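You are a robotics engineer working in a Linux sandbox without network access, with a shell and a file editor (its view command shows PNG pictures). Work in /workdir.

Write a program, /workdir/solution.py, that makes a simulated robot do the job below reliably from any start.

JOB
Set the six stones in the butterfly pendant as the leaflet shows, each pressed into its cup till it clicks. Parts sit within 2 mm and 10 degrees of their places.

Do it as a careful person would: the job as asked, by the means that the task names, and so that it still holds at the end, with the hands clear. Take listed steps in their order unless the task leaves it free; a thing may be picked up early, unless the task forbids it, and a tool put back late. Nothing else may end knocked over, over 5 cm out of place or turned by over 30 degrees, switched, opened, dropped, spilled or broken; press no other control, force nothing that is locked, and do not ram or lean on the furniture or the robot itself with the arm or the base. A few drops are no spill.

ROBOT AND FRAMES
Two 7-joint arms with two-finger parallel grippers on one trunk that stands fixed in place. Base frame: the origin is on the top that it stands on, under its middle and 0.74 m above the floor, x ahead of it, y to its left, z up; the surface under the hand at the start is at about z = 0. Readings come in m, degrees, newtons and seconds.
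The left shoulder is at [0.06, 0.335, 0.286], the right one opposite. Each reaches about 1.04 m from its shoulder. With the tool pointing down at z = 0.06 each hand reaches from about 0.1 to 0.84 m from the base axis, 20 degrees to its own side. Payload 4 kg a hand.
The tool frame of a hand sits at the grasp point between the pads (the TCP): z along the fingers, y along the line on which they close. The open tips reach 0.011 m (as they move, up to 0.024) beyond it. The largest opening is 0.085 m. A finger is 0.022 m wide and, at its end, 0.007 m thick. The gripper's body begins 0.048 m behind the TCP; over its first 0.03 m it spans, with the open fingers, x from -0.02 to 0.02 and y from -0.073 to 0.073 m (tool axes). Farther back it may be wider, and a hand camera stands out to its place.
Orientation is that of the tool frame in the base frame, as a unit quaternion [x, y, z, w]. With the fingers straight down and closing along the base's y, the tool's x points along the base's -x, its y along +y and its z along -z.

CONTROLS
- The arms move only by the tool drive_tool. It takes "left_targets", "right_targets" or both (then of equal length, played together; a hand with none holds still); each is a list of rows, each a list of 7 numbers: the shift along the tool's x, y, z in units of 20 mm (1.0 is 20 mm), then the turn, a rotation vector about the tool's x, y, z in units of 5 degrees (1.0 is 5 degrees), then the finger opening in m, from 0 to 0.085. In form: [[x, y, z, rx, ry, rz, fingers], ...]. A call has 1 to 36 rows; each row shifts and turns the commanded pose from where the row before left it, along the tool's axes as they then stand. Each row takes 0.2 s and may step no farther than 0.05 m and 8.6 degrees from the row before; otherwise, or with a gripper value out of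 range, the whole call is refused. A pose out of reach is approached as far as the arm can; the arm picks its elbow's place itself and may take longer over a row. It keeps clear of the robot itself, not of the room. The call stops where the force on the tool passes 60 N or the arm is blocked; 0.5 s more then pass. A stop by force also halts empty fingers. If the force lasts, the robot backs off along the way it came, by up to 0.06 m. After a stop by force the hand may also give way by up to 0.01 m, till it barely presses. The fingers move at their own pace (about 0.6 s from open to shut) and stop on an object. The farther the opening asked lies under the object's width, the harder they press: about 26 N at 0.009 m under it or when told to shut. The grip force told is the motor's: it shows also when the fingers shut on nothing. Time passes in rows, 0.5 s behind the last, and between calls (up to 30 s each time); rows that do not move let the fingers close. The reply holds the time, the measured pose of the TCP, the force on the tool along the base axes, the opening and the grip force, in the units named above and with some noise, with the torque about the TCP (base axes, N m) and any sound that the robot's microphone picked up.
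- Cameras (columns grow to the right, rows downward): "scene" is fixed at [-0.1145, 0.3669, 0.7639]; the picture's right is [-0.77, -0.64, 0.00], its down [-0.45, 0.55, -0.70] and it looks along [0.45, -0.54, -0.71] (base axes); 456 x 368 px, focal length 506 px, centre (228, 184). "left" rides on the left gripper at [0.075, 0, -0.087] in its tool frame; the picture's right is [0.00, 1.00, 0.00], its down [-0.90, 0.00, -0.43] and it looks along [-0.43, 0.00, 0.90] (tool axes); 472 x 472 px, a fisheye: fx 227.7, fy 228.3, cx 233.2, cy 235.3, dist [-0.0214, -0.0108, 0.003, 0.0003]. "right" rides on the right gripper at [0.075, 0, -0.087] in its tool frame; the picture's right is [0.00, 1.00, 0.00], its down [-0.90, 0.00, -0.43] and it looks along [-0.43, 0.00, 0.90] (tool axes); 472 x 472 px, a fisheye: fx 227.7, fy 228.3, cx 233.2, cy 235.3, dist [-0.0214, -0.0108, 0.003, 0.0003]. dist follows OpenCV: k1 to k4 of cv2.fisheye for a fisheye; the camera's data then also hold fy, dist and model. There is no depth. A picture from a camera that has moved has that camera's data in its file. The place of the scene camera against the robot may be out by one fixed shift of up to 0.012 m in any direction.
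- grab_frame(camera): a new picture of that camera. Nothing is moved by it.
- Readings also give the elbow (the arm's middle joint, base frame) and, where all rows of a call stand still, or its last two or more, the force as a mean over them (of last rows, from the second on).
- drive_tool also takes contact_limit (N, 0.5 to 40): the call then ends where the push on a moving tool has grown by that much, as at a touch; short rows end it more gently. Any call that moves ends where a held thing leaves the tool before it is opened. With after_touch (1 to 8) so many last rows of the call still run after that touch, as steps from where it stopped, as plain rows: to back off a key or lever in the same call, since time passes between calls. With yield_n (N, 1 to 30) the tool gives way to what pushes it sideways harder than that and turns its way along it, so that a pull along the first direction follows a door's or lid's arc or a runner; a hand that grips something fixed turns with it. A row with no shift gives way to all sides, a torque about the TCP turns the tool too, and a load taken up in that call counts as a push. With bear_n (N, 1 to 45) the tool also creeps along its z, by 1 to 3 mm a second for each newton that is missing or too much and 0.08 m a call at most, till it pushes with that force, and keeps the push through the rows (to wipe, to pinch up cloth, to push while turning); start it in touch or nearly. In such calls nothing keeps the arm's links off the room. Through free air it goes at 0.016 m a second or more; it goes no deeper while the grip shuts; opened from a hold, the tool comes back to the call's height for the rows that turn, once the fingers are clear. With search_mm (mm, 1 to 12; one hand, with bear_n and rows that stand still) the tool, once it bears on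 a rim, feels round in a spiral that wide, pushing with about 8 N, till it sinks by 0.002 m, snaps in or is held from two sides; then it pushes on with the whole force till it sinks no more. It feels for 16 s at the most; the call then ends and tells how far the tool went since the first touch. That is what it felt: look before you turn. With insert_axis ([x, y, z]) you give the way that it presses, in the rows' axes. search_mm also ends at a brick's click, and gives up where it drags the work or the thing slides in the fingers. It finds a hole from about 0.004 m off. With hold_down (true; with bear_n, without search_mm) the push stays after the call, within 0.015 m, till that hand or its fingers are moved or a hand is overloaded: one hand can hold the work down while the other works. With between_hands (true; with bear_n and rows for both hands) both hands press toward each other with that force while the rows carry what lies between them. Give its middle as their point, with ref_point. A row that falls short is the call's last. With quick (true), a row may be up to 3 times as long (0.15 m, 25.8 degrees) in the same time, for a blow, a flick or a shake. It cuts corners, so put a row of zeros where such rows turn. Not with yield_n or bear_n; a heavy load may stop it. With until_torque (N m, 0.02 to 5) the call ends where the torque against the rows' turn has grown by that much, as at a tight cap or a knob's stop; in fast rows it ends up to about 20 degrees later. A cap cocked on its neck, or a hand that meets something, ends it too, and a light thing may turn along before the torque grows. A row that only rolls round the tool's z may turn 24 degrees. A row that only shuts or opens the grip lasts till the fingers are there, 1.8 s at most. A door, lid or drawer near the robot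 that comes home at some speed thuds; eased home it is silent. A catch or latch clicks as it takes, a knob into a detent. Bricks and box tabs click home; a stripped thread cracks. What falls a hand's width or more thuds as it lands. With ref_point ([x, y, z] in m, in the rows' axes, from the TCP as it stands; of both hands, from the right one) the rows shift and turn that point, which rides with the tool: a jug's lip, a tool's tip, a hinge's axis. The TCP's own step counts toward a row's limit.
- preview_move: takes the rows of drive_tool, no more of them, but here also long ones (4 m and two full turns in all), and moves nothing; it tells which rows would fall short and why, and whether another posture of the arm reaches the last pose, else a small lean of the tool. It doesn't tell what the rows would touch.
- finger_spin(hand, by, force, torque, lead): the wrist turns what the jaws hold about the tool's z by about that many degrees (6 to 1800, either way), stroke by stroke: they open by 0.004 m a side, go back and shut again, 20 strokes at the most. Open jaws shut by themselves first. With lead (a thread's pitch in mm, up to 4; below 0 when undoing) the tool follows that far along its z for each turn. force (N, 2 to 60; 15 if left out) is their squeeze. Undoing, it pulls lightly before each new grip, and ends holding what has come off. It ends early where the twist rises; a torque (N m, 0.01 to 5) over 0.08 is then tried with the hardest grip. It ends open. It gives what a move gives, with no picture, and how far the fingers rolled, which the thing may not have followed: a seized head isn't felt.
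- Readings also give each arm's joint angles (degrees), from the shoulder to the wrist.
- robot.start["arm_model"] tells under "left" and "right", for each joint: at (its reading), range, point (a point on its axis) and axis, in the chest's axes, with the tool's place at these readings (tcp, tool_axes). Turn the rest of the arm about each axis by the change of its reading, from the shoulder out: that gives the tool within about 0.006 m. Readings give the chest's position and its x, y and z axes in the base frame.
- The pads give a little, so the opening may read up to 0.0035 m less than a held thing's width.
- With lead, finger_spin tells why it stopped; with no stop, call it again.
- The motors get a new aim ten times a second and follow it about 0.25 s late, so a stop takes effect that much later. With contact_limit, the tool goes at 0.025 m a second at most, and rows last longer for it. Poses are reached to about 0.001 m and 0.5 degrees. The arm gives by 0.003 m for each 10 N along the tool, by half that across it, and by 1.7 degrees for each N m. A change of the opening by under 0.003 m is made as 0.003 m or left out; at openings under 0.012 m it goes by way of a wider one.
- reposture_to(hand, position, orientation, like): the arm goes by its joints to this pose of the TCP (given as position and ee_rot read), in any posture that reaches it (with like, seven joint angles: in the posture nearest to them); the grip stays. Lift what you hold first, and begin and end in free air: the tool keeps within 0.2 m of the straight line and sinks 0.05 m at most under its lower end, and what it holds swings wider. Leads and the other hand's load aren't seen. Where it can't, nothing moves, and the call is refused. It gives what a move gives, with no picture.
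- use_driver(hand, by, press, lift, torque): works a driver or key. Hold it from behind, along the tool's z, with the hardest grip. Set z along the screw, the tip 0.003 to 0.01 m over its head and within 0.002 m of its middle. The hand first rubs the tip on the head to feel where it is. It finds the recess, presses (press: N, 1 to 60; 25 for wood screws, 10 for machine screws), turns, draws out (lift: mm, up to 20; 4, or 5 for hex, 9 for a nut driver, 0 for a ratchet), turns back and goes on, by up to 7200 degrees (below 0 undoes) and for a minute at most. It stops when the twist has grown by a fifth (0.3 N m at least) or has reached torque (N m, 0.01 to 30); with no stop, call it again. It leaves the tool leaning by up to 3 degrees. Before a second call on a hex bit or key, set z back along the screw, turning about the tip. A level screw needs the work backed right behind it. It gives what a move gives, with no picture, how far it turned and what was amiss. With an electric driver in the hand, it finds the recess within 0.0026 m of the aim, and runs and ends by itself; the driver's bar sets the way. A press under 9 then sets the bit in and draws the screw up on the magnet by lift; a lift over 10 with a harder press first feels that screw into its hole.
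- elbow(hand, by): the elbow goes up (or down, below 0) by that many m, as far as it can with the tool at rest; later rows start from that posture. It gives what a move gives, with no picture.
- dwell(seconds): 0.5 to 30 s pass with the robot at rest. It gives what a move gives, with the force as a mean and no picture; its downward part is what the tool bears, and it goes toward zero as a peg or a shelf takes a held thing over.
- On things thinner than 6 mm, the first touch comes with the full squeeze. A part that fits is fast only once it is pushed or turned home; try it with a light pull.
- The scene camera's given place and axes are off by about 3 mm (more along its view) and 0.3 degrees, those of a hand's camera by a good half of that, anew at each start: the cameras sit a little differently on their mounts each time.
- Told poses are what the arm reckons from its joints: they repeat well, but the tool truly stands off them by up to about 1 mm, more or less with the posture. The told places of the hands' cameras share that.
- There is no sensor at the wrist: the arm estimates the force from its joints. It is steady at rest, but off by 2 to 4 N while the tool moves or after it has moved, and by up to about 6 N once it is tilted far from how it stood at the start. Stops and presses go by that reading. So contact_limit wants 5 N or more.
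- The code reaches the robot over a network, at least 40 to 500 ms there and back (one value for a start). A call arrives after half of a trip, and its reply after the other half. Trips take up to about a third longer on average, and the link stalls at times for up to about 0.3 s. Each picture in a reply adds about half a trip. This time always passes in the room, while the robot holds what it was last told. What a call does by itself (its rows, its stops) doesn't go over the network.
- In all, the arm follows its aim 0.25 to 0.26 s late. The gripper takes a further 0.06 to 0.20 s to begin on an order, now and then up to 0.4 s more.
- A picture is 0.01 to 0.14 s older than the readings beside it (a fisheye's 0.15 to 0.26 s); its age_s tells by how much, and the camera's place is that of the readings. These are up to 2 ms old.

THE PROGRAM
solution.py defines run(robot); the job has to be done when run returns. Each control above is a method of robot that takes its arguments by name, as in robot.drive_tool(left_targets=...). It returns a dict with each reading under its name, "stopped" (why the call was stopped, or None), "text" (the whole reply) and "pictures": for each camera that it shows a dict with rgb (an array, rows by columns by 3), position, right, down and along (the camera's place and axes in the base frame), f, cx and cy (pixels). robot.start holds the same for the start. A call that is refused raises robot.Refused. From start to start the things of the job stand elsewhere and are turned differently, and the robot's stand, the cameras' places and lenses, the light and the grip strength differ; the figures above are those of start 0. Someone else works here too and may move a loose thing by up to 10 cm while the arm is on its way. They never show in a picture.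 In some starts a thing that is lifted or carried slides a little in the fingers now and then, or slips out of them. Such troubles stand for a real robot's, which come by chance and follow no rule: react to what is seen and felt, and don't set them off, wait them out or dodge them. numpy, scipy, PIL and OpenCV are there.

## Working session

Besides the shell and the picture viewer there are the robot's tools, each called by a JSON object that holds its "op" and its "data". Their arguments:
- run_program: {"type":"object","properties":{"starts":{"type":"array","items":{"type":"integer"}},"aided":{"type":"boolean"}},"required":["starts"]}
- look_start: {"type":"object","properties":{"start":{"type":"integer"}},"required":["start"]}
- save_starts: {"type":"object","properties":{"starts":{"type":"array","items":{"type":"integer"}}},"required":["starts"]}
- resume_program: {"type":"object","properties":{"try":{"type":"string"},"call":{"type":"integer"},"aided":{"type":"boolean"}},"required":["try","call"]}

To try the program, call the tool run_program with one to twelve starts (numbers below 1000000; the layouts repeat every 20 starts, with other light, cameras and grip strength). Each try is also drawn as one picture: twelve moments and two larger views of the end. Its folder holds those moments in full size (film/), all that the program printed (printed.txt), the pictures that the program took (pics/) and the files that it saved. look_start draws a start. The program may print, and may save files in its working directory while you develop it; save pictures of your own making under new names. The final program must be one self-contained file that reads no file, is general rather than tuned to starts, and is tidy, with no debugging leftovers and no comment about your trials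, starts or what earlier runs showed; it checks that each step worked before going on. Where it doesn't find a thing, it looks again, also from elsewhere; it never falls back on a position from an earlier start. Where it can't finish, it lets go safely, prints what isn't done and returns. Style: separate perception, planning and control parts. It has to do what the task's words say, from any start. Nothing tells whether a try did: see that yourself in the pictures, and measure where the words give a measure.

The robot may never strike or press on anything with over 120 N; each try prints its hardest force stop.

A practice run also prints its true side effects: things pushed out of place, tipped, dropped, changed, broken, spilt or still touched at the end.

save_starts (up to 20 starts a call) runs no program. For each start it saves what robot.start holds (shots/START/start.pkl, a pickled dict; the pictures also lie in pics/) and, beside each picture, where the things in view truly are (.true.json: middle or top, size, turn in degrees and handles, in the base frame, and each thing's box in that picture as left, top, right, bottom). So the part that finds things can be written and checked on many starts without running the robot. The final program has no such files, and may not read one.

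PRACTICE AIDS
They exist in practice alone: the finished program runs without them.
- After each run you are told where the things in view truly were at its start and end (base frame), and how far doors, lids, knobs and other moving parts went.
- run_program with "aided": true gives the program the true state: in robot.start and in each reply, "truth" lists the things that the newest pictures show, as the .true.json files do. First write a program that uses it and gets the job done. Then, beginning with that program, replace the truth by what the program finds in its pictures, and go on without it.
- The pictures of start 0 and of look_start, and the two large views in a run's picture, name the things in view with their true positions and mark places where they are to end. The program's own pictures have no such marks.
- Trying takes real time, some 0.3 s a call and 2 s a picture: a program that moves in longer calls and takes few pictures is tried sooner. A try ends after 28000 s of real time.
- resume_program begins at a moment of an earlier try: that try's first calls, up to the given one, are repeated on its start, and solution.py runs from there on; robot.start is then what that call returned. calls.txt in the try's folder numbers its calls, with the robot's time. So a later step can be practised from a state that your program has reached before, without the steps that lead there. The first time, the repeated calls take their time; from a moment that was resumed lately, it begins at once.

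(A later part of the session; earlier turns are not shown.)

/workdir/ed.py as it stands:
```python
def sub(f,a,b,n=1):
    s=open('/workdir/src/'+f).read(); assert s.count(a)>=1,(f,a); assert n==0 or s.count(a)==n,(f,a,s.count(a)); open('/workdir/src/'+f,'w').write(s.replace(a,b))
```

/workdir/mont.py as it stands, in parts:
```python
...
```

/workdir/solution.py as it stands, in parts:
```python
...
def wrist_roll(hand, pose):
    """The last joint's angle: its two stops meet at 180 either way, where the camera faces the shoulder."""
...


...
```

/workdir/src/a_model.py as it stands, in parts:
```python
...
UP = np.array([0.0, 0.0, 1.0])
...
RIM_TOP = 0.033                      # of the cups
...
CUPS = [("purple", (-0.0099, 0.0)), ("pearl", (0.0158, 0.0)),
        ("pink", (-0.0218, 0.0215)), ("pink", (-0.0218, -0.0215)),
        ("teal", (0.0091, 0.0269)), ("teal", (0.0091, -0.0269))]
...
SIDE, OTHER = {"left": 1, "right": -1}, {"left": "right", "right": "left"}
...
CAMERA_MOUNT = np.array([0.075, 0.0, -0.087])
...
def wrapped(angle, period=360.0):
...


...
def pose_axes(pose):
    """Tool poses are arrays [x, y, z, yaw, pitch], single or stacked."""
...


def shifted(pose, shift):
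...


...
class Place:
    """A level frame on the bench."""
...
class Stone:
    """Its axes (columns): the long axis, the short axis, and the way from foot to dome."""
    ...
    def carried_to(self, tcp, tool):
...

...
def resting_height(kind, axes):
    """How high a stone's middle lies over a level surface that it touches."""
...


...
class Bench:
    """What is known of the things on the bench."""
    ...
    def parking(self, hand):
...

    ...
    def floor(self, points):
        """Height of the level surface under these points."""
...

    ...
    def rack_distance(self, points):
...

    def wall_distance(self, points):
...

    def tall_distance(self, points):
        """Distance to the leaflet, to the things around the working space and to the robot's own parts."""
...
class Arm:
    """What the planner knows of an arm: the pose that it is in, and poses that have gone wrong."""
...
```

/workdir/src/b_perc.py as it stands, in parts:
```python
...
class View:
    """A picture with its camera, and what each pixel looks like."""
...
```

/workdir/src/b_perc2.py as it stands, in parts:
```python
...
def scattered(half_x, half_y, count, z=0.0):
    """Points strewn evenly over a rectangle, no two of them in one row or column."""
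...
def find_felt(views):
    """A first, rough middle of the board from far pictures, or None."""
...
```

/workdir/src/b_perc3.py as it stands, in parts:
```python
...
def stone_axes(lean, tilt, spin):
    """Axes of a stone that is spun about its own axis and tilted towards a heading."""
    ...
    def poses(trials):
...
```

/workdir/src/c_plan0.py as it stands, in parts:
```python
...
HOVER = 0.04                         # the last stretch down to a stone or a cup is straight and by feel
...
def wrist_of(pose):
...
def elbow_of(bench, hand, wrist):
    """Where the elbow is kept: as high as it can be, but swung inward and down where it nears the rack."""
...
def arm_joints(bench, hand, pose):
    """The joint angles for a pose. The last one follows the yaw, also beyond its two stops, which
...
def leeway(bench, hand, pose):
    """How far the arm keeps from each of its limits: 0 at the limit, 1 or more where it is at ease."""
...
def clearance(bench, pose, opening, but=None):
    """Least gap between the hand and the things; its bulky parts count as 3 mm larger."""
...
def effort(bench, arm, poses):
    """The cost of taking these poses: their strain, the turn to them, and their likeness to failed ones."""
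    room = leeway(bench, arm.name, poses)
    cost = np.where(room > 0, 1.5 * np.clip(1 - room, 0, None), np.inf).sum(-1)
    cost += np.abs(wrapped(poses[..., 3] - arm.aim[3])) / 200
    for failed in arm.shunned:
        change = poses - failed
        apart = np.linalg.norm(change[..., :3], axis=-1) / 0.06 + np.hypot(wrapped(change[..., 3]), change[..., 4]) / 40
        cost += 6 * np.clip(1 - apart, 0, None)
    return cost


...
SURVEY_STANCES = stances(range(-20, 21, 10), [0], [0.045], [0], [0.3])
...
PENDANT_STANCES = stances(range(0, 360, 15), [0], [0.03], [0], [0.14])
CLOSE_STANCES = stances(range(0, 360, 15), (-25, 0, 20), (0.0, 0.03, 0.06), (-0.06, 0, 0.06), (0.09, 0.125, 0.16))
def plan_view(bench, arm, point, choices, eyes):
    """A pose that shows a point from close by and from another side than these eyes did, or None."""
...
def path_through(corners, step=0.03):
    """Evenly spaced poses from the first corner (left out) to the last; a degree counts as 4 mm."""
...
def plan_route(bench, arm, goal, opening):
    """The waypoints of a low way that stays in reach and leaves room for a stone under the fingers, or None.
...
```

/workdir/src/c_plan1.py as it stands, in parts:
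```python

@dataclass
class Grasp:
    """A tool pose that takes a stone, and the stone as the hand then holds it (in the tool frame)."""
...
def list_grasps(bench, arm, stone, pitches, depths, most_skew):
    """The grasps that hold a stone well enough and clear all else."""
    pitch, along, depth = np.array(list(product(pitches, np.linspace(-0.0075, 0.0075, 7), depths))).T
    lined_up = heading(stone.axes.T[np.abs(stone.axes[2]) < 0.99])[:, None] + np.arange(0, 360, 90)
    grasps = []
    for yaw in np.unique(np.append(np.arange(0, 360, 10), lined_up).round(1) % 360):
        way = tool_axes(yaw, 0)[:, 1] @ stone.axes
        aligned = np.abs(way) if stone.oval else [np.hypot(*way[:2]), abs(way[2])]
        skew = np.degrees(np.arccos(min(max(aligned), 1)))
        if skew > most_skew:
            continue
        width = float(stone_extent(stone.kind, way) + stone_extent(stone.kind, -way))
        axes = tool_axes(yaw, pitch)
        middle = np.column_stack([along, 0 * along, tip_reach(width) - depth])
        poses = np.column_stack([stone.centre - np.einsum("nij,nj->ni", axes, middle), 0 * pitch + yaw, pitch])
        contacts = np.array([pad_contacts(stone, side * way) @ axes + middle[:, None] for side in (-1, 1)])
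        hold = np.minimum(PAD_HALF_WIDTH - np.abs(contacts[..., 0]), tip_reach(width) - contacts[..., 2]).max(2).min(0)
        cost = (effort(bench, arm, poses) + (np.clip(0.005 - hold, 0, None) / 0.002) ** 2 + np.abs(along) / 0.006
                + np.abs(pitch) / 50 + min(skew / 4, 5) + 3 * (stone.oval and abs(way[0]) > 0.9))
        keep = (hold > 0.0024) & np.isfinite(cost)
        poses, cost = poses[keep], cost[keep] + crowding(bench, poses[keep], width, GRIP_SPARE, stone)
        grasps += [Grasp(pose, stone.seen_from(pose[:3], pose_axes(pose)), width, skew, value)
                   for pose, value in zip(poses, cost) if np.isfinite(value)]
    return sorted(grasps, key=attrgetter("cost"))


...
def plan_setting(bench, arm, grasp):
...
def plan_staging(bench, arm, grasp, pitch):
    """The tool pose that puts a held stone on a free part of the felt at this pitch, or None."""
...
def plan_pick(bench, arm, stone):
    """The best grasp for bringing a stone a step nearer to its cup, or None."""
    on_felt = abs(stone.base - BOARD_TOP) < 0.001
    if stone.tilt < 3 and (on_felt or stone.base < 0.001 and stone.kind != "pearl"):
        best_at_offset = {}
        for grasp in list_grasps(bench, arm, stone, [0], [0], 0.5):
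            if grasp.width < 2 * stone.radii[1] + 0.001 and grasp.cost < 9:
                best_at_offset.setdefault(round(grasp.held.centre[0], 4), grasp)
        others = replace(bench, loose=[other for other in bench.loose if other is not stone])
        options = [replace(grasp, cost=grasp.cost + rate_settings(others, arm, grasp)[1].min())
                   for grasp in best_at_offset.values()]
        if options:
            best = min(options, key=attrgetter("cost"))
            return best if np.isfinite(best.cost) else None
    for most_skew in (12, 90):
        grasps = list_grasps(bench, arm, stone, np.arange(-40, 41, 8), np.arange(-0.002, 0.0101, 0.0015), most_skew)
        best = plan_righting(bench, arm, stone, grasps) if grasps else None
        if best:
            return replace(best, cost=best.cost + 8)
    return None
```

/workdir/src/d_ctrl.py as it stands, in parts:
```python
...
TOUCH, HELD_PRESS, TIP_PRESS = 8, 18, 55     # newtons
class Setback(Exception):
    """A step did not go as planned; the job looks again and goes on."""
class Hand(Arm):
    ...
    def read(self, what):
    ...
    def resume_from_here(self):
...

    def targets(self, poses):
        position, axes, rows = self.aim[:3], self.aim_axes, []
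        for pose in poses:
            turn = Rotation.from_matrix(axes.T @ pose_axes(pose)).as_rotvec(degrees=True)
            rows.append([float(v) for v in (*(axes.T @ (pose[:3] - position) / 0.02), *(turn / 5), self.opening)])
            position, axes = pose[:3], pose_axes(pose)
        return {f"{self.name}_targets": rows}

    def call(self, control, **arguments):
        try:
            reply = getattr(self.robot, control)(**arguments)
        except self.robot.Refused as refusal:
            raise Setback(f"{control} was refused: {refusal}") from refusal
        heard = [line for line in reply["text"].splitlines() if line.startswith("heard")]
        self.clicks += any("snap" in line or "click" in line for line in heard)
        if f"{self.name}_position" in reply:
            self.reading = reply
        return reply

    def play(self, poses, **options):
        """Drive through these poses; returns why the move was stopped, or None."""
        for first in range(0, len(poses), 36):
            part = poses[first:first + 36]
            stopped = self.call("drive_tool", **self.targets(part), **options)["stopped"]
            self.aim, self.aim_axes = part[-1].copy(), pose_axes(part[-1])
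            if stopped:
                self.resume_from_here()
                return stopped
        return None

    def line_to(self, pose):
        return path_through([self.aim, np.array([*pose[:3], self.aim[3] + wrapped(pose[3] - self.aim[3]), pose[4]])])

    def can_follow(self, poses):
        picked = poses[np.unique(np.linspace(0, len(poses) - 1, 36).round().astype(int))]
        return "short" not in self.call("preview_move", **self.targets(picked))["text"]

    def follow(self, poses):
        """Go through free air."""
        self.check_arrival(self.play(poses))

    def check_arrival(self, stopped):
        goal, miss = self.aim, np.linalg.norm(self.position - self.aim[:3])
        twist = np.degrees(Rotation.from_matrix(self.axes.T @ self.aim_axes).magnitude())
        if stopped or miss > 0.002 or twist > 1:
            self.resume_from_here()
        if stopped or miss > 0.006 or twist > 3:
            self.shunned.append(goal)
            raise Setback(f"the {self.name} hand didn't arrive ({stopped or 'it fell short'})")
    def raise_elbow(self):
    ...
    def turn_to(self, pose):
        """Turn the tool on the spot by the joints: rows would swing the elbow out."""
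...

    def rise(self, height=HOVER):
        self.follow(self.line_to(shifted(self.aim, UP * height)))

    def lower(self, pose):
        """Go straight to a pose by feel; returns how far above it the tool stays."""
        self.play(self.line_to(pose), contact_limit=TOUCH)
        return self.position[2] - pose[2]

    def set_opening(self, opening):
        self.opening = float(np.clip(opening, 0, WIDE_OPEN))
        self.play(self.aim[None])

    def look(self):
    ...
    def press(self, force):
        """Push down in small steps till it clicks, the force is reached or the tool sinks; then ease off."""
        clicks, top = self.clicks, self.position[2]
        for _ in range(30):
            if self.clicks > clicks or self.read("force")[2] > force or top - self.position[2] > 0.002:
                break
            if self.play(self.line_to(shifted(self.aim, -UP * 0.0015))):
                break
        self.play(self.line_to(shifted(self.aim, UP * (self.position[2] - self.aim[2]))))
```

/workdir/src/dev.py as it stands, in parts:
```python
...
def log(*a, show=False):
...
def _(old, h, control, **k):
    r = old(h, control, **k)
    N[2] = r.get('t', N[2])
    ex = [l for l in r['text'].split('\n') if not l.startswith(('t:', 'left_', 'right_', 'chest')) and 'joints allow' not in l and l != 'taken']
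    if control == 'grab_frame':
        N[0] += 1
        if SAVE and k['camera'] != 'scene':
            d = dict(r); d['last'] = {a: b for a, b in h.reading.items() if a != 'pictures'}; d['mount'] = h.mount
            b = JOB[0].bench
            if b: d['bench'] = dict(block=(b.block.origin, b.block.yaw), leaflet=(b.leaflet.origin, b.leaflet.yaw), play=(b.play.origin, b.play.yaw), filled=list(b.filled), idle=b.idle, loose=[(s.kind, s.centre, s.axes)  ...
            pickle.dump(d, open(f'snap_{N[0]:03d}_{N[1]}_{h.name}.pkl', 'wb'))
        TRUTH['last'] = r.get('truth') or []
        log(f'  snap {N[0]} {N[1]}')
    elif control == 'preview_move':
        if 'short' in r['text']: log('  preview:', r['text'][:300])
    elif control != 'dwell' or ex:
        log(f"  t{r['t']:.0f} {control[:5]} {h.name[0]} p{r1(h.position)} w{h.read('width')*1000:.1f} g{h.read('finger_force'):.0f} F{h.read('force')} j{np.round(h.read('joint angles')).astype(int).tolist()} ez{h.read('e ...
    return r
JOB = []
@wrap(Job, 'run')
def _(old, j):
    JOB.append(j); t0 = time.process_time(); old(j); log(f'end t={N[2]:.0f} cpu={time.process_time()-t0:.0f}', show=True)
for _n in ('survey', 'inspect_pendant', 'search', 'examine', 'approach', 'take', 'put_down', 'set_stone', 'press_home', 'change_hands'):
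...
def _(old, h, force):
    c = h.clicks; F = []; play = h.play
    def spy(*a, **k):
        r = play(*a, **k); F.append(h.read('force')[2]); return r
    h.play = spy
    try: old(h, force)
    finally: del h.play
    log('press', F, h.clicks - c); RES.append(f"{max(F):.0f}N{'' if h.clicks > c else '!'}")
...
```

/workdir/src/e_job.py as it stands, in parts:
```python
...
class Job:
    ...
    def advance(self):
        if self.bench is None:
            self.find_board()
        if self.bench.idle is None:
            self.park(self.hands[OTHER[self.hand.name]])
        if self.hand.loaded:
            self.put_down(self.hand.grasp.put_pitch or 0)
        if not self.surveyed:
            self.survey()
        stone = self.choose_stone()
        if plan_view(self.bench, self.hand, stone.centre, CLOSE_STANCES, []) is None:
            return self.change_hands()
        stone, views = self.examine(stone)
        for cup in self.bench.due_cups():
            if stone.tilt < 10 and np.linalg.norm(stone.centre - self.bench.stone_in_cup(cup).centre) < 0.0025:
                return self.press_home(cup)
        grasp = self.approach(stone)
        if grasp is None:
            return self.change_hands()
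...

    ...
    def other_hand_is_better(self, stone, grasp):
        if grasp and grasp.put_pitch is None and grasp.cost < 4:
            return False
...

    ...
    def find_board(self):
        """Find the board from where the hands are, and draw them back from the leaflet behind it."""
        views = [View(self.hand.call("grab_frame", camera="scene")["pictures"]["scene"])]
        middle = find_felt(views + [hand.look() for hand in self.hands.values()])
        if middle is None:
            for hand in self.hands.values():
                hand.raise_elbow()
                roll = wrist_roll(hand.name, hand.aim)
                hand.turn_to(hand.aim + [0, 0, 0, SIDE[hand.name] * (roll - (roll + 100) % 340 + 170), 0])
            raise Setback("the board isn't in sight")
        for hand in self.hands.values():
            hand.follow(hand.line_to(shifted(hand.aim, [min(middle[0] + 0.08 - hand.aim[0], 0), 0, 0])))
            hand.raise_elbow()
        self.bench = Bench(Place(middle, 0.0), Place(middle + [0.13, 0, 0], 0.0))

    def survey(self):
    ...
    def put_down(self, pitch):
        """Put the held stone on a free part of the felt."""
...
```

```bash
cd /workdir && python3 - <<'EOF'
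from ed import sub
s=open('src/d_ctrl.py').read()
a=s.index('    def targets('); b=s.index('    def rise(')
s=s[:a]+'''    def call(self, control, **arguments):
        try:
            reply = getattr(self.robot, control)(**arguments)
        except self.robot.Refused as refusal:
            raise Setback(f"{control} was refused: {refusal}") from refusal
        heard = [line for line in reply["text"].splitlines() if line.startswith("heard")]
        self.clicks += any("snap" in line or "click" in line for line in heard)
        if f"{self.name}_position" in reply:
            self.reading = reply
        return reply

    def drive(self, goal, **options):
        """Go a short way in a straight line; returns why the move was stopped, or None."""
        rows = []
        position, axes = self.aim[:3], self.aim_axes
        goal = np.array([*goal[:3], self.aim[3] + wrapped(goal[3] - self.aim[3]), goal[4]])
        for pose in path_through([self.aim, goal]):
            turn = Rotation.from_matrix(axes.T @ pose_axes(pose)).as_rotvec(degrees=True)
            rows.append([float(v) for v in (*(axes.T @ (pose[:3] - position) / 0.02), *(turn / 5), self.opening)])
            position, axes = pose[:3], pose_axes(pose)
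        stopped = self.call("drive_tool", **{f"{self.name}_targets": rows}, **options)["stopped"]
        self.aim, self.aim_axes = goal, axes
        if stopped:
            self.resume_from_here()
        return stopped

    def check_arrival(self, stopped):
        miss = np.linalg.norm(self.position - self.aim[:3])
        twist = np.degrees(Rotation.from_matrix(self.axes.T @ self.aim_axes).magnitude())
        if stopped or miss > 0.006 or twist > 3:
            self.resume_from_here()
            raise Setback(f"the {self.name} hand didn't arrive ({stopped or 'it fell short'})")

    def draw_back(self, bench):
        """From wherever the hand is at first, bring it out from under the rack and raise its elbow."""
        x, y, z = self.aim[:3]
        self.check_arrival(self.drive([min(x, bench.parking(self.name)[0]), y, min(z, 0.25), self.aim[3], 0]))
        sag = elbow_of(bench, self.name, wrist_of(self.aim))[2] - self.read("elbow")[2]
        if sag > 0.01:
            self.call("elbow", hand=self.name, by=float(min(sag + 0.02, 0.3)))

    def travel(self, bench, goal, above=0.0):
        """Go to a pose, or to this far above it, clear of all things; False if there is no way.

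        It goes by the joints, since the elbow would swing far out under drive_tool."""
        route = plan_route(bench, self, shifted(goal, UP * above), self.width)
        self.shunned.append(goal)
        if route is None:
            return False
        for pose in route:
            reply = self.call("reposture_to", hand=self.name, position=pose[:3].tolist(),
                              orientation=Rotation.from_matrix(pose_axes(pose)).as_quat().tolist(),
                              like=arm_joints(bench, self.name, pose).tolist())
            self.aim, self.aim_axes = pose, pose_axes(pose)
            self.check_arrival(reply["stopped"])
        self.shunned.pop()
        return True

'''+s[b:]
open('src/d_ctrl.py','w').write(s)
sub('d_ctrl.py','self.follow(self.line_to(shifted(self.aim, UP * height)))','self.check_arrival(self.drive(shifted(self.aim, UP * height)))')
sub('d_ctrl.py','self.play(self.line_to(pose), contact_limit=TOUCH)','self.drive(pose, contact_limit=TOUCH)')
sub('d_ctrl.py','self.play(self.aim[None])','self.drive(self.aim)')
sub('d_ctrl.py','self.play(self.line_to(shifted(self.aim, -UP * 0.0015)))','self.drive(shifted(self.aim, -UP * 0.0015))')
sub('d_ctrl.py','self.play(self.line_to(shifted(self.aim, UP * (self.position[2] - self.aim[2]))))','self.drive(shifted(self.aim, UP * (self.position[2] - self.aim[2])))')
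sub('e_job.py','''        """Find the board from where the hands are, and draw them back from the leaflet behind it."""
        views = [View(self.hand.call("grab_frame", camera="scene")["pictures"]["scene"])]
        middle = find_felt(views + [hand.look() for hand in self.hands.values()])
        if middle is None:
            for hand in self.hands.values():
                hand.raise_elbow()
                roll = wrist_roll(hand.name, hand.aim)
                hand.turn_to(hand.aim + [0, 0, 0, SIDE[hand.name] * (roll - (roll + 100) % 340 + 170), 0])
            raise Setback("the board isn't in sight")
        for hand in self.hands.values():
            hand.follow(hand.line_to(shifted(hand.aim, [min(middle[0] + 0.08 - hand.aim[0], 0), 0, 0])))
            hand.raise_elbow()
        self.bench = Bench(Place(middle, 0.0), Place(middle + [0.13, 0, 0], 0.0))
''','''        """Find the board from where the hands are; if it doesn't show, shift them towards their shoulders."""
        views = [View(self.hand.call("grab_frame", camera="scene")["pictures"]["scene"])]
        middle = find_felt(views + [hand.look() for hand in self.hands.values()])
        if middle is None:
            for hand in self.hands.values():
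                hand.drive(shifted(hand.aim, ([0.28, 0.25 * SIDE[hand.name], 0.28] - hand.aim[:3]) / 3))
            raise Setback("the board isn't in sight")
        bench = Bench(Place(middle, 0.0), Place(middle + [0.13, 0, 0], 0.0))
        for hand in self.hands.values():
            hand.draw_back(bench)
        self.bench = bench
''')
sub('e_job.py','''        if self.hand.loaded:
            self.put_down(self.hand.grasp.put_pitch or 0)
''','''        if self.hand.loaded:
            self.put_down(self.hand.grasp.put_pitch or 0)
''')
sub('c_plan1.py','(np.clip(0.005 - hold, 0, None) / 0.002) ** 2','(np.clip(0.005 - hold, 0, None) / 0.0014) ** 2')
sub('c_plan1.py','list_grasps(bench, arm, stone, [0], [0], 0.5)','list_grasps(bench, arm, stone, [0], [SETTING_DEPTH], 0.5)')
sub('c_plan1.py','''@dataclass
class Grasp:''','''SETTING_DEPTH = 0.0013               # of the finger tips under a stone's middle: they stay just over the cup's rim


@dataclass
class Grasp:''')
sub('dev.py','''play = h.play
    def spy(*a, **k):
        r = play(*a, **k); F.append(h.read('force')[2]); return r
    h.play = spy
    try: old(h, force)
    finally: del h.play''','''play = h.drive
    def spy(*a, **k):
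        r = play(*a, **k); F.append(h.read('force')[2]); return r
    h.drive = spy
    try: old(h, force)
    finally: del h.drive''')
sub('dev.py','''ez{h.read('elbow')[2]:.2f}", *ex)''','''e{np.round(h.read('elbow'),2).tolist()}", *ex)
        b = JOB[0].bench
        if b:
            e = np.array(h.read('elbow')); g = min(b.rack_distance(e), b.wall_distance(e)); dv = np.linalg.norm(e - elbow_of(b, h.name, wrist_of(np.array([*h.position, *(k['_p'][3:] if '_p' in k else h.aim[3:])]))))
            if g < GAP[0]: GAP[:] = g, r['t']
        if any('leant' in l or 'hit' in l or 'touch' in l and 'contact' not in l for l in ex): log('TOUCHED', r['t'], ex[0][:80], show=True)''')
sub('dev.py','JOB = []\n','JOB = []; GAP = [1, 0]\n')
sub('dev.py',"cpu={time.process_time()-t0:.0f}'","cpu={time.process_time()-t0:.0f} elbow gap {GAP[0]:.3f}@{GAP[1]:.0f}'")
EOF
grep -n 'wrist_roll\|raised_elbow\|upright_joints\|in_reach\|strain(\|line_to\|\.play(\|follow(' src/[a-e]*.py; sed -n '/def crowding/,/^def pad/p' src/c_plan1.py; cat t13.py
```

```text
def crowding(bench, poses, width, spare, but=None):
    """The cost of a tight place for fingers that go between this width and a spare opening."""
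    def tight(gap):
        return np.where(gap > 0.001, (np.clip(0.004 - gap, 0, None) / 0.0015) ** 2, np.inf)

    gap = np.minimum(clearance(bench, poses, width, but), clearance(bench, poses, width + spare, but))
    on_way = [clearance(bench, shifted(poses, UP * lift), width + spare, but) for lift in (0.003, HOVER)]
    return tight(gap) + tight(np.minimum(*on_way))


def pad_contacts(stone, way):
from t7 import *
for run,n,k,V,B,t in groups():
    S=[lv(f) for f in sorted(glob.glob(f'{run}/snap*survey_{V[0].hand}.pkl'))];B.leaflet=find_leaflet(S,B.block)
    e,s=fit_stone(V,B,k,np.array(t['centre']));B.loose=[s]
    B.filled=[c for c in range(6) if c<[x[0] for x in CUPS].index(k)]
    for h in SIDE:
        B.idle=OTHER[h];arm=Arm(h,np.array([*s.centre,0,0]));t0=time.time();g=plan_pick(B,arm,s)
        o=f'{run[-7:]} {n} {s.tilt:.0f} {h[0]} {time.time()-t0:.1f}s '
        if g:
            o+=f'cost {g.cost:.1f} pose {g.pose.round(3)} along/depth {g.held.centre[0]*1e3:.1f} {(tip_reach(g.width)-g.held.centre[2])*1e3:.1f} w {g.width*1e3:.1f} skew {g.skew:.0f} '
            B2=replace(B,loose=[])
            if g.put_pitch is None: c,p,cup=plan_setting(B2,arm,g);o+=f'set {c:.1f} yaw {p[3]:.0f} cup {cup} gap {clearance(B2,shifted(p,UP*.002),g.width+.004)*1e3:.1f}'
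            else:
                p=plan_staging(B2,arm,g,g.put_pitch);o+=f'put {p.round(3)} tilt {g.held.carried_to(p[:3],pose_axes(p)).tilt:.0f} fall {fall_height([g],np.array([g.put_pitch]))[0,0]*1e3:.1f}'
        print(o)
```

```bash
cd /workdir && python3 - <<'EOF'
from ed import sub
sub('e_job.py','grasp.put_pitch is None and grasp.cost < 4:','grasp.put_pitch is None and grasp.cost < 5:')
EOF
cat > t19.py <<'EOF'
from lab import *
rng=np.random.default_rng(int(sys.argv[1]));stat=Counter()
def go(b,arm,plan,op,above=0):
    for i in range(8):
        p=plan()
        if p is None: return None
        r=plan_route(b,arm,shifted(p,UP*above),op)
        if r is not None:
            stat['routes']+=1;stat['wp']+=len(r);stat['retry']+=i
            if r: arm.aim=r[-1]
            return p
        arm.shunned.append(p)
for it in range(int(sys.argv[2])):
    Bx,By=rng.choice([.23,.23,.28,.33]),rng.choice([-.115,-.065,-.015,.035,.085])
    b=Bench(Place(np.array([Bx+.005,By,0]),0),Place(np.array([Bx+.165,By+rng.uniform(-.09,.09),0]),rng.uniform(-9,9)))
    cup=rng.integers(6);b.filled=list(range(cup));k=CUPS[cup][0];tilt=rng.choice([0,0,90,180])
    while True:
        c=np.array([Bx+rng.uniform(-.135,.12),By+rng.uniform(-.26,.26),0]);fl=b.floor(c+scattered(1,1,60)*.015)
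        if np.ptp(fl)==0 and fl[0]<.02 and b.tall_distance(c+UP*.01)>.03: break
    A=stone_axes(rng.uniform(0,360),tilt,90);s=Stone(k,c+UP*(fl[0]+resting_height(k,A)),A);b.loose=[s];out=[];ok=False;t0=time.time()
    for h in SIDE:
        b.idle=OTHER[h];arm=Arm(h,b.parking(h));b.loose=[s];o=h[0]+':'
        for side in(-1,1):
            if go(b,arm,lambda:plan_view(b,arm,b.block.origin+[0,.13*side,0],SURVEY_STANCES,[]),.085) is None:o+='NOSURVEY '
        eyes=[]
        for i in range(3):
            p=go(b,arm,lambda:plan_view(b,arm,b.block.origin+UP*RIM_TOP,PENDANT_STANCES,eyes),.085)
            if p is None:o+='NOPEND ';break
            eyes.append(p[:3]+pose_axes(p)@CAMERA_MOUNT)
        eyes=[]
        for i in range(3):
            p=go(b,arm,lambda:plan_view(b,arm,s.centre,CLOSE_STANCES,eyes),.085)
            if p is None:o+='noview ';break
            eyes.append(p[:3]+pose_axes(p)@CAMERA_MOUNT)
        G=[]
        def pk():
            G.append(plan_pick(b,arm,s));return G[-1] and G[-1].pose
        if go(b,arm,pk,.03,HOVER) is None: out.append(o+f'nopick{len(G)}');continue
        g=G[-1];b.loose=[]
        p=go(b,arm,(lambda:plan_setting(b,arm,g)) if g.put_pitch is None else (lambda:plan_staging(b,arm,g,g.put_pitch)),g.width,HOVER)
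        o+=f'c{g.cost:.0f} p{g.pose[4]:.0f}>{g.put_pitch}'
        if p is None: o+=' NOPUT'
        else:
            ok|='noview' not in o
            if g.put_pitch is not None:o+=f' t{g.held.carried_to(p[:3],pose_axes(p)).tilt:.0f}'
            if go(b,arm,lambda:b.parking(h),g.width) is None:o+=' NOPARK'
        out.append(o)
    stat['fail']+=not ok
    if not ok or any(w in ' '.join(out) for w in('NO','nopick2','nopick8')) or len(sys.argv)>3: print('ok ' if ok else 'BAD',Bx,By,k,tilt,(c-[Bx,By,0])[:2].round(3),*out,f'{time.time()-t0:.0f}s',flush=True)
print(stat)
EOF
(timeout 550 python3 t19.py 1 60 > v/p1.txt 2>&1 &) ; timeout 550 python3 t19.py 2 20 v; sleep 100; cat v/p1.txt
```

```text
ok  0.33 -0.065 pink 0 [0.018 0.119] l:c1 p0>None r:c2 p0>None 4s
ok  0.33 -0.115 pearl 90 [0.026 0.243] l:c18 p8>72 t26 r:c21 p0>72 t18 5s
BAD 0.23 -0.065 pink 90 [-0.015  0.101] l:c12 p0>72 NOPUT r:c12 p0>72 NOPUT 8s
ok  0.23 -0.115 pink 90 [0.082 0.075] l:c12 p-8>64 t18 r:c12 p0>72 t18 7s
ok  0.28 -0.015 pearl 0 [ 0.076 -0.001] l:c1 p0>None r:c1 p0>None 3s
ok  0.28 -0.065 pearl 0 [-0.125  0.105] l:c9 p0>0 t0 r:c9 p0>0 t0 11s
BAD 0.23 0.085 teal 180 [0.016 0.138] l:c20 p-16>72 NOPUT r:c20 p-16>72 NOPUT 17s
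ok  0.23 -0.115 teal 90 [-0.006  0.242] l:c13 p8>72 NOPUT r:c11 p8>68 t30 6s
ok  0.23 0.035 teal 0 [-0.132 -0.106] l:c4 p0>None r:c4 p0>None 3s
ok  0.28 0.085 pink 180 [-0.021 -0.094] l:c21 p-16>72 t92 r:c21 p-16>72 t92 21s
ok  0.28 -0.065 pink 0 [-0.023 -0.103] l:c1 p0>None r:c3 p0>None 3s
ok  0.23 -0.065 pearl 0 [-0.082  0.033] l:c2 p0>None r:c1 p0>None 2s
ok  0.28 -0.115 purple 90 [-0.021  0.158] l:c18 p0>72 t18 r:c18 p0>72 t18 5s
ok  0.33 -0.015 teal 180 [0.019 0.243] l:c20 p-16>72 NOPUT r:c20 p-16>72 t92 19s
ok  0.23 0.085 pink 0 [ 0.005 -0.11 ] l:c2 p0>None r:c1 p0>None 3s
ok  0.28 -0.115 pink 0 [-0.069 -0.018] l:c2 p0>None r:c3 p0>None 3s
ok  0.28 -0.115 pink 0 [ 0.028 -0.073] l:c2 p0>None r:c2 p0>None 3s
ok  0.28 -0.115 pink 90 [0.042 0.204] l:c12 p0>72 t18 r:c12 p0>72 t18 7s
ok  0.33 -0.115 purple 180 [0.046 0.124] l:c20 p-16>72 t92 r:c20 p-16>72 t92 9s
ok  0.33 -0.065 pink 0 [0.076 0.241] l:c1 p0>None r:c2 p0>None 4s
Counter({'wp': 2510, 'routes': 428, 'retry': 33, 'fail': 2})
BAD 0.23 -0.015 teal 180 [ 0.076 -0.047] l:nopick8 r:c20 p-16>72 NOPUT 112s
BAD 0.23 0.085 pearl 90 [-0.064 -0.176] l:c15 p0>72 NOPUT r:c16 p0>72 NOPUT 6s
BAD 0.23 -0.015 pink 180 [0.029 0.183] l:c21 p-16>72 NOPUT r:c21 p-16>72 NOPUT 18s
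BAD 0.23 0.035 pink 180 [0.083 0.188] l:c21 p-16>72 NOPUT r:c21 p-16>72 NOPUT 19s
BAD 0.23 -0.065 teal 180 [ 0.015 -0.247] l:c20 p-16>72 NOPUT r:c22 p-24>64 NOPUT 17s
ok  0.23 0.085 purple 90 [-0.072  0.14 ] l:c41 p-32>-32 t90 r:c20 p0>72 NOPUT 3s
ok  0.28 -0.065 teal 180 [0.067 0.135] l:c20 p-16>72 NOPUT r:c20 p-16>72 t92 NOPARK 25s
```

```bash
cd /workdir && pkill -f t19.py; cat > t20.py <<'EOF'
from lab import *
Bx,By=.23,-.065
b=Bench(Place(np.array([Bx+.005,By,0]),0),Place(np.array([Bx+.165,By,0]),0));b.filled=[0,1]
A=stone_axes(40,90,90);s=Stone('pink',np.array([Bx-.015,By+.101,.02]),A)
names='short long j5 j6 j7 trunk rack'.split()
for h in SIDE:
    b.idle=OTHER[h];b.loose=[s];arm=Arm(h,np.array([*s.centre+UP*.06,0,0]));g=plan_pick(b,arm,s);b.loose=[];arm.aim=shifted(g.pose,UP*.04)
    r=arm_joints(b,h,arm.aim)[6];arm.aim[3]+=SIDE[h]*(r-wrapped(r))
    for i in range(8):
        p=plan_staging(b,arm,g,g.put_pitch);goal=shifted(p,UP*.04);start=arm.aim
        gr=arm_joints(b,h,goal)[6];goal[3]+=SIDE[h]*(gr-wrapped(gr));o=[]
        for lift,(x,y,z) in product((0,.05,.17),(start[:3],goal[:3],[Bx+.02,.07*SIDE[h],0])):
            level=min(start[2],goal[2])+lift
            first,last=(shifted(q,UP*max(level-q[2],0)) for q in(start,goal))
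            way=path_through([start,first,*(np.array([x,y,max(z,level),yaw,0]) for yaw in(start[3],goal[3])),last,goal],.01)
            L=leeway(b,h,way).min(0);J=np.abs(arm_joints(b,h,way)[:,6]).max()
            o.append('+'.join([n for n,l in zip(names,L) if l<-.2]+['roll']*int(J>174)+['room']*int(clearance(b,shifted(way,-UP*.018),g.width).min()<.006)) or 'OK')
        print(h,goal.round(2),arm_joints(b,h,goal).round(),*o)
        arm.shunned.append(p)
EOF
python3 t20.py
```

```text
left [  0.23   0.09   0.07 435.    72.  ] [  -9.   67.   -0.  138.  -76.   64. -154.] short+j7+roll short+j7+roll short+j7+roll short+j6+j7+roll short+j6+j7+roll short+j6+j7+roll j6+j7+rack+roll j6+j7+rack+roll j6+j7+rack+roll
left [   0.16    0.11    0.07 -195.     72.  ] [142.  69.  -0. 141.  66.  56. 151.] short+j7+roll short+j7+roll short+j7+trunk+roll short+j7+roll short+j7+roll short+j7+roll short+j7+roll short+j7+roll short+j7+roll
left [   0.21    0.07    0.07 -195.     72.  ] [126.  70.   0. 143.  83.  64. 145.] short+j7+trunk+roll short+j7+trunk+roll short+j7+trunk+roll short+j7+roll short+j7+roll short+j7+roll short+j7+roll short+j7+roll short+j7+roll
left [  0.18   0.05   0.07 420.    72.  ] [   6.   66.   -0.  135.  -73.   65. -159.] j7+roll short+j7+roll+room j7+roll j6+j7+roll j6+j7+roll j6+j7+roll j6+j7+roll j6+j7+roll j6+j7+roll
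left [  0.29   0.12   0.07 450.    72.  ] [ -21.   68.   -0.  140.  -81.   64. -150.] short+j7+roll short+j7+roll short+j7+roll short+j6+j7+roll short+j6+j7+rack+roll short+j6+j7+roll short+j6+j7+rack+roll short+j6+j7+rack+roll short+j6+j7+rack+roll
left [  0.18   0.12   0.07 420.    72.  ] [  -9.   65.    0.  135.  -58.   60. -162.] j7+roll short+j7+roll j7+roll j7+roll short+j7+roll j7+roll j6+j7+rack+roll j6+j7+rack+roll j6+j7+rack+roll
left [  0.24   0.05   0.07 420.    72.  ] [   5.   63.   -0.  126.  -68.   68. -171.] j7+roll j7+roll j7+roll j6+j7+roll j6+j7+roll j6+j7+roll j6+j7+roll j6+j7+roll j6+j7+roll
left [  0.29   0.05   0.07 435.    72.  ] [  -1.   64.    0.  129.  -79.   69. -166.] j7+roll j7+roll j7+roll j6+j7+roll j6+j7+roll j6+j7+roll j6+j7+rack+roll j6+j7+rack+roll j6+j7+rack+roll
right [   0.23   -0.18    0.07 -450.     72.  ] [ -41.   70.    0.  143.  -64.   53. -149.] short+j7+roll+room short+j7+rack+roll+room short+j7+roll+room short+j7+roll short+j7+rack+roll short+j7+rack+roll short+j7+rack+roll short+j7+rack+roll short+j7+rack+roll
right [   0.18   -0.18    0.07 -435.     72.  ] [ -35.   69.   -0.  141.  -52.   51. -156.] short+j7+roll+room short+j7+roll+room short+j7+roll+room short+j7+roll short+j7+rack+roll short+j7+rack+roll short+j7+rack+roll short+j7+rack+roll short+j7+rack+roll
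right [  0.16  -0.16   0.07 180.    72.  ] [140.  67.   0. 138.  49.  54. 161.] j7+trunk+roll+room short+j7+roll+room short+j7+trunk+roll+room j7+trunk+roll+room short+j7+roll short+j7+roll j7+trunk+roll+room j7+roll j7+roll
right [  0.21  -0.23   0.07 165.    72.  ] [126.  71.  -0. 144.  54.  47. 151.] short+j7+trunk+roll+room short+j7+trunk+roll+room short+j7+trunk+roll+room short+j7+trunk+roll+room short+j7+roll short+j7+roll short+j7+trunk+roll+room short+j7+roll short+j7+roll
right [   0.29   -0.18    0.07 -450.     72.  ] [ -33.   66.    0.  136.  -65.   61. -159.] short+j7+roll+room short+j7+roll+room short+j7+roll+room short+j7+roll short+j7+rack+roll short+j6+j7+rack+roll j6+j7+rack+roll j6+j7+rack+roll j6+j7+rack+roll
right [   0.23   -0.22    0.07 -435.     72.  ] [ -34.   64.    0.  130.  -45.   62. -170.] short+j7+roll+room short+j7+rack+roll+room short+j7+roll+room short+j7+roll short+j7+rack+roll short+j7+rack+roll j6+j7+rack+roll j6+j7+rack+roll j6+j7+rack+roll
right [   0.16    0.11    0.07 -195.     72.  ] [ 110.   69.    0.   82.   51.   90. -156.] trunk trunk trunk+room trunk trunk trunk+room trunk trunk trunk+room
right [   0.29    0.09    0.07 -435.     72.  ] [  24.   63.   -0.  125. -101.   73. -172.] j7+roll j7+roll j7+roll+room j6+j7+roll j6+j7+roll j6+j7+roll j6+j7+roll j6+j7+roll j6+j7+roll
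```

```bash
cd /workdir && python3 - <<'EOF'
from ed import sub
sub('c_plan0.py','''    """The cost of taking these poses: their strain, the turn to them, and their likeness to failed ones."""
    room = leeway(bench, arm.name, poses)
    cost = np.where(room > 0, 1.5 * np.clip(1 - room, 0, None), np.inf).sum(-1)
    cost += np.abs(wrapped(poses[..., 3] - arm.aim[3])) / 200
''','''    """The cost of taking these poses: their strain, the turn and pitch to them, and their likeness to failed ones."""
    room = leeway(bench, arm.name, poses)
    cost = np.where(room > 0, 1.5 * np.clip(1 - room, 0, None), np.inf).sum(-1)
    cost += np.abs(wrapped(poses[:, 3] - arm.aim[3])) / 200
    pitched = np.isfinite(cost) & (poses[:, 4] != 0)
    on_way = np.linspace(poses[pitched] * [1, 1, 1, 1, 0], poses[pitched], 4)
    rolls = arm_joints(bench, arm.name, on_way)[..., 6]
    cost[pitched] += (np.where(np.abs(rolls - rolls[-1] + wrapped(rolls[-1])).max(0) < 172, 0, np.inf)
                      + 2 * (leeway(bench, arm.name, on_way[:-1]) < 0).any(-1).sum(0))
''')
EOF
(timeout 570 python3 t19.py 1 60 > v/p1.txt 2>&1 &) ; timeout 570 python3 t19.py 2 40 v | grep -v 'None r:c[0-9] p0>None'; cat v/p1.txt
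```

```text
ok  0.33 -0.115 pearl 90 [0.026 0.243] l:c18 p8>72 t26 r:c21 p0>72 t18 5s
BAD 0.23 -0.065 pink 90 [-0.015  0.101] l:c12 p0>72 NOPUT r:c12 p0>72 NOPUT 8s
ok  0.23 -0.115 pink 90 [0.082 0.075] l:c12 p-8>64 t18 r:c12 p0>72 t18 7s
ok  0.28 -0.065 pearl 0 [-0.125  0.105] l:c9 p0>0 t0 r:c9 p0>0 t0 12s
BAD 0.23 0.085 teal 180 [0.016 0.138] l:c22 p-16>72 NOPUT r:c20 p-16>72 NOPUT 18s
ok  0.23 -0.115 teal 90 [-0.006  0.242] l:c12 p8>72 NOPUT r:c11 p8>68 t30 6s
ok  0.28 0.085 pink 180 [-0.021 -0.094] l:c21 p-16>72 t92 r:c21 p-16>72 t92 22s
ok  0.28 -0.115 purple 90 [-0.021  0.158] l:c18 p0>72 t18 r:c18 p0>72 t18 5s
ok  0.33 -0.015 teal 180 [0.019 0.243] l:c20 p-16>72 t92 r:c20 p-16>72 t92 18s
ok  0.28 -0.115 pink 90 [0.042 0.204] l:c12 p0>72 t18 r:c12 p0>72 t18 7s
ok  0.33 -0.115 purple 180 [0.046 0.124] l:c20 p-16>72 t92 r:c20 p-16>72 t92 9s
ok  0.23 0.035 pink 0 [-0.011  0.204] l:c15 p-40>-32 t8 r:c1 p0>None 5s
ok  0.23 -0.065 teal 0 [-0.132  0.204] l:c16 p-32>-24 t8 r:c5 p0>None 2s
ok  0.23 -0.115 pearl 90 [0.117 0.241] l:c17 p8>72 t26 NOPARK r:c17 p8>72 t26 6s
ok  0.23 -0.065 pink 0 [-0.118 -0.172] l:nopick8 r:c20 p-32>-28 t4 38s
ok  0.28 -0.115 teal 90 [-0.009 -0.133] l:c11 p-16>40 t34 r:c20 p8>72 t28 6s
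ok  0.23 -0.065 pink 0 [-0.002 -0.126] l:c1 p0>None r:c13 p-24>-20 t4 10s
BAD 0.23 -0.065 teal 180 [-0.022  0.109] l:c20 p-16>72 NOPUT r:c20 p-16>72 NOPUT 19s
ok  0.23 -0.015 pink 90 [-0.075 -0.174] l:c12 p0>72 NOPUT r:c15 p-40>20 t30 3s
ok  0.23 0.085 pearl 0 [-0.012  0.083] l:c13 p-16>-16 t0 r:c2 p0>None 5s
ok  0.23 -0.065 teal 90 [-0.015  0.182] l:c10 p-24>36 t30 r:c10 p-16>48 t26 6s
ok  0.33 0.035 teal 0 [-0.056  0.195] l:c12 p-8>-8 t0 r:c2 p0>None 6s
Counter({'wp': 4872, 'routes': 860, 'retry': 9, 'fail': 3})
BAD 0.23 -0.015 teal 180 [ 0.076 -0.047] l:c20 p-16>72 NOPUT r:c20 p-16>72 NOPUT 26s
ok  0.23 0.085 pearl 90 [-0.064 -0.176] l:c15 p0>72 NOPUT r:c15 p0>72 t18 5s
BAD 0.23 -0.015 pink 180 [0.029 0.183] l:c21 p-16>72 NOPUT r:c21 p-16>72 NOPUT 19s
BAD 0.23 0.035 pink 180 [0.083 0.188] l:c21 p-16>72 NOPUT r:c21 p-16>72 NOPUT 19s
ok  0.23 -0.065 teal 180 [ 0.015 -0.247] l:c20 p-16>72 NOPUT r:c25 p-40>48 t92 13s
ok  0.28 -0.065 teal 180 [0.067 0.135] l:c20 p-16>72 t92 r:c20 p-16>72 t92 NOPARK 24s
BAD 0.23 -0.065 pearl 180 [ 0.059 -0.246] l:c22 p-16>72 NOPUT r:c25 p-16>72 NOPUT 17s
BAD 0.23 0.035 pink 180 [ 0.021 -0.242] l:c21 p-16>72 NOPUT r:c23 p-16>72 NOPUT 16s
BAD 0.23 0.035 purple 180 [-0.065 -0.19 ] l:c20 p-16>72 NOPUT r:c25 p-16>72 NOPUT 4s
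```

```bash
cd /workdir && pkill -f t19.py; sed -i 's/print(h,goal.round(2),arm_joints(b,h,goal).round(),\*o)/print(h,goal.round(2),arm_joints(b,h,goal).round(),effort(b,arm,p[None]).round(1),*o)/' t20.py; python3 t20.py | cut -c1-230
```

```text
left [  0.16  -0.17   0.07 195.    72.  ] [ 108.   73.    0.   67.   53.   95. -147.] [5.6] trunk+room trunk+room trunk+room trunk trunk trunk trunk trunk trunk
left [  0.16  -0.2    0.07 180.    72.  ] [ 110.   70.    0.   77.   64.   85. -149.] [6.3] trunk+room trunk+room trunk+room trunk+room trunk+room trunk+room trunk+room trunk+room trunk+room
left [  0.16  -0.2    0.07 165.    72.  ] [ 112.   65.   -0.   95.   77.   75. -160.] [10.] trunk+room trunk+room trunk+room trunk+room trunk trunk+room trunk+room trunk trunk+room
left [  0.16  -0.17   0.07 195.    72.  ] [ 108.   73.    0.   67.   53.   95. -147.] [12.3] trunk+room trunk+room trunk+room trunk trunk trunk trunk trunk trunk
left [  0.16  -0.16   0.07 180.    72.  ] [ 112.   68.   -0.   85.   63.   83. -155.] [15.8] trunk+room trunk+room trunk+room trunk+room trunk trunk+room trunk+room trunk trunk+room
left [  0.16  -0.2    0.07 165.    72.  ] [ 112.   65.   -0.   95.   77.   75. -160.] [16.6] trunk+room trunk+room trunk+room trunk+room trunk trunk+room trunk+room trunk trunk+room
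left [  0.16  -0.17   0.07 195.    72.  ] [ 108.   73.    0.   67.   53.   95. -147.] [21.6] trunk+room trunk+room trunk+room trunk trunk trunk trunk trunk trunk
left [  0.16  -0.2    0.07 165.    72.  ] [ 112.   65.   -0.   95.   77.   75. -160.] [22.6] trunk+room trunk+room trunk+room trunk+room trunk trunk+room trunk+room trunk trunk+room
right [   0.16    0.11    0.07 -195.     72.  ] [ 110.   69.    0.   82.   51.   90. -156.] [6.3] trunk trunk trunk+room trunk trunk trunk+room trunk trunk trunk+room
right [   0.18   -0.21    0.07 -420.     72.  ] [ -27.   64.   -0.  130.  -36.   61. -172.] [5.8] short+j7+roll+room short+j7+rack+roll+room j7+roll+room j7+roll short+j7+rack+roll+room j7+rack+roll j6+j7+rack+roll j6+j7+rack+roll
right [   0.18   -0.18    0.07 -435.     72.  ] [ -35.   69.   -0.  141.  -52.   51. -156.] [7.1] short+j7+roll+room short+j7+roll+room short+j7+roll+room short+j7+roll short+j7+rack+roll short+j7+rack+roll short+j7+rack+roll shor
right [  0.16  -0.17   0.07 195.    72.  ] [155.  73.  -0. 146.  59.  45. 145.] [7.5] short+j7+roll+room short+j7+roll+room short+j7+trunk+roll+room short+j7+roll short+j7+roll short+j7+roll short+j7+roll short+j7+roll short+j7+ro
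right [   0.16    0.11    0.07 -195.     72.  ] [ 110.   69.    0.   82.   51.   90. -156.] [12.3] trunk trunk trunk+room trunk trunk trunk+room trunk trunk trunk+room
right [   0.18   -0.21    0.07 -420.     72.  ] [ -27.   64.   -0.  130.  -36.   61. -172.] [12.2] short+j7+roll+room short+j7+rack+roll+room j7+roll+room j7+roll short+j7+rack+roll+room j7+rack+roll j6+j7+rack+roll j6+j7+rack+rol
right [   0.18   -0.18    0.07 -435.     72.  ] [ -35.   69.   -0.  141.  -52.   51. -156.] [13.4] short+j7+roll+room short+j7+roll+room short+j7+roll+room short+j7+roll short+j7+rack+roll short+j7+rack+roll short+j7+rack+roll sho
right [  0.16  -0.17   0.07 195.    72.  ] [155.  73.  -0. 146.  59.  45. 145.] [13.5] short+j7+roll+room short+j7+roll+room short+j7+trunk+roll+room short+j7+roll short+j7+roll short+j7+roll short+j7+roll short+j7+roll short+j7+r
```

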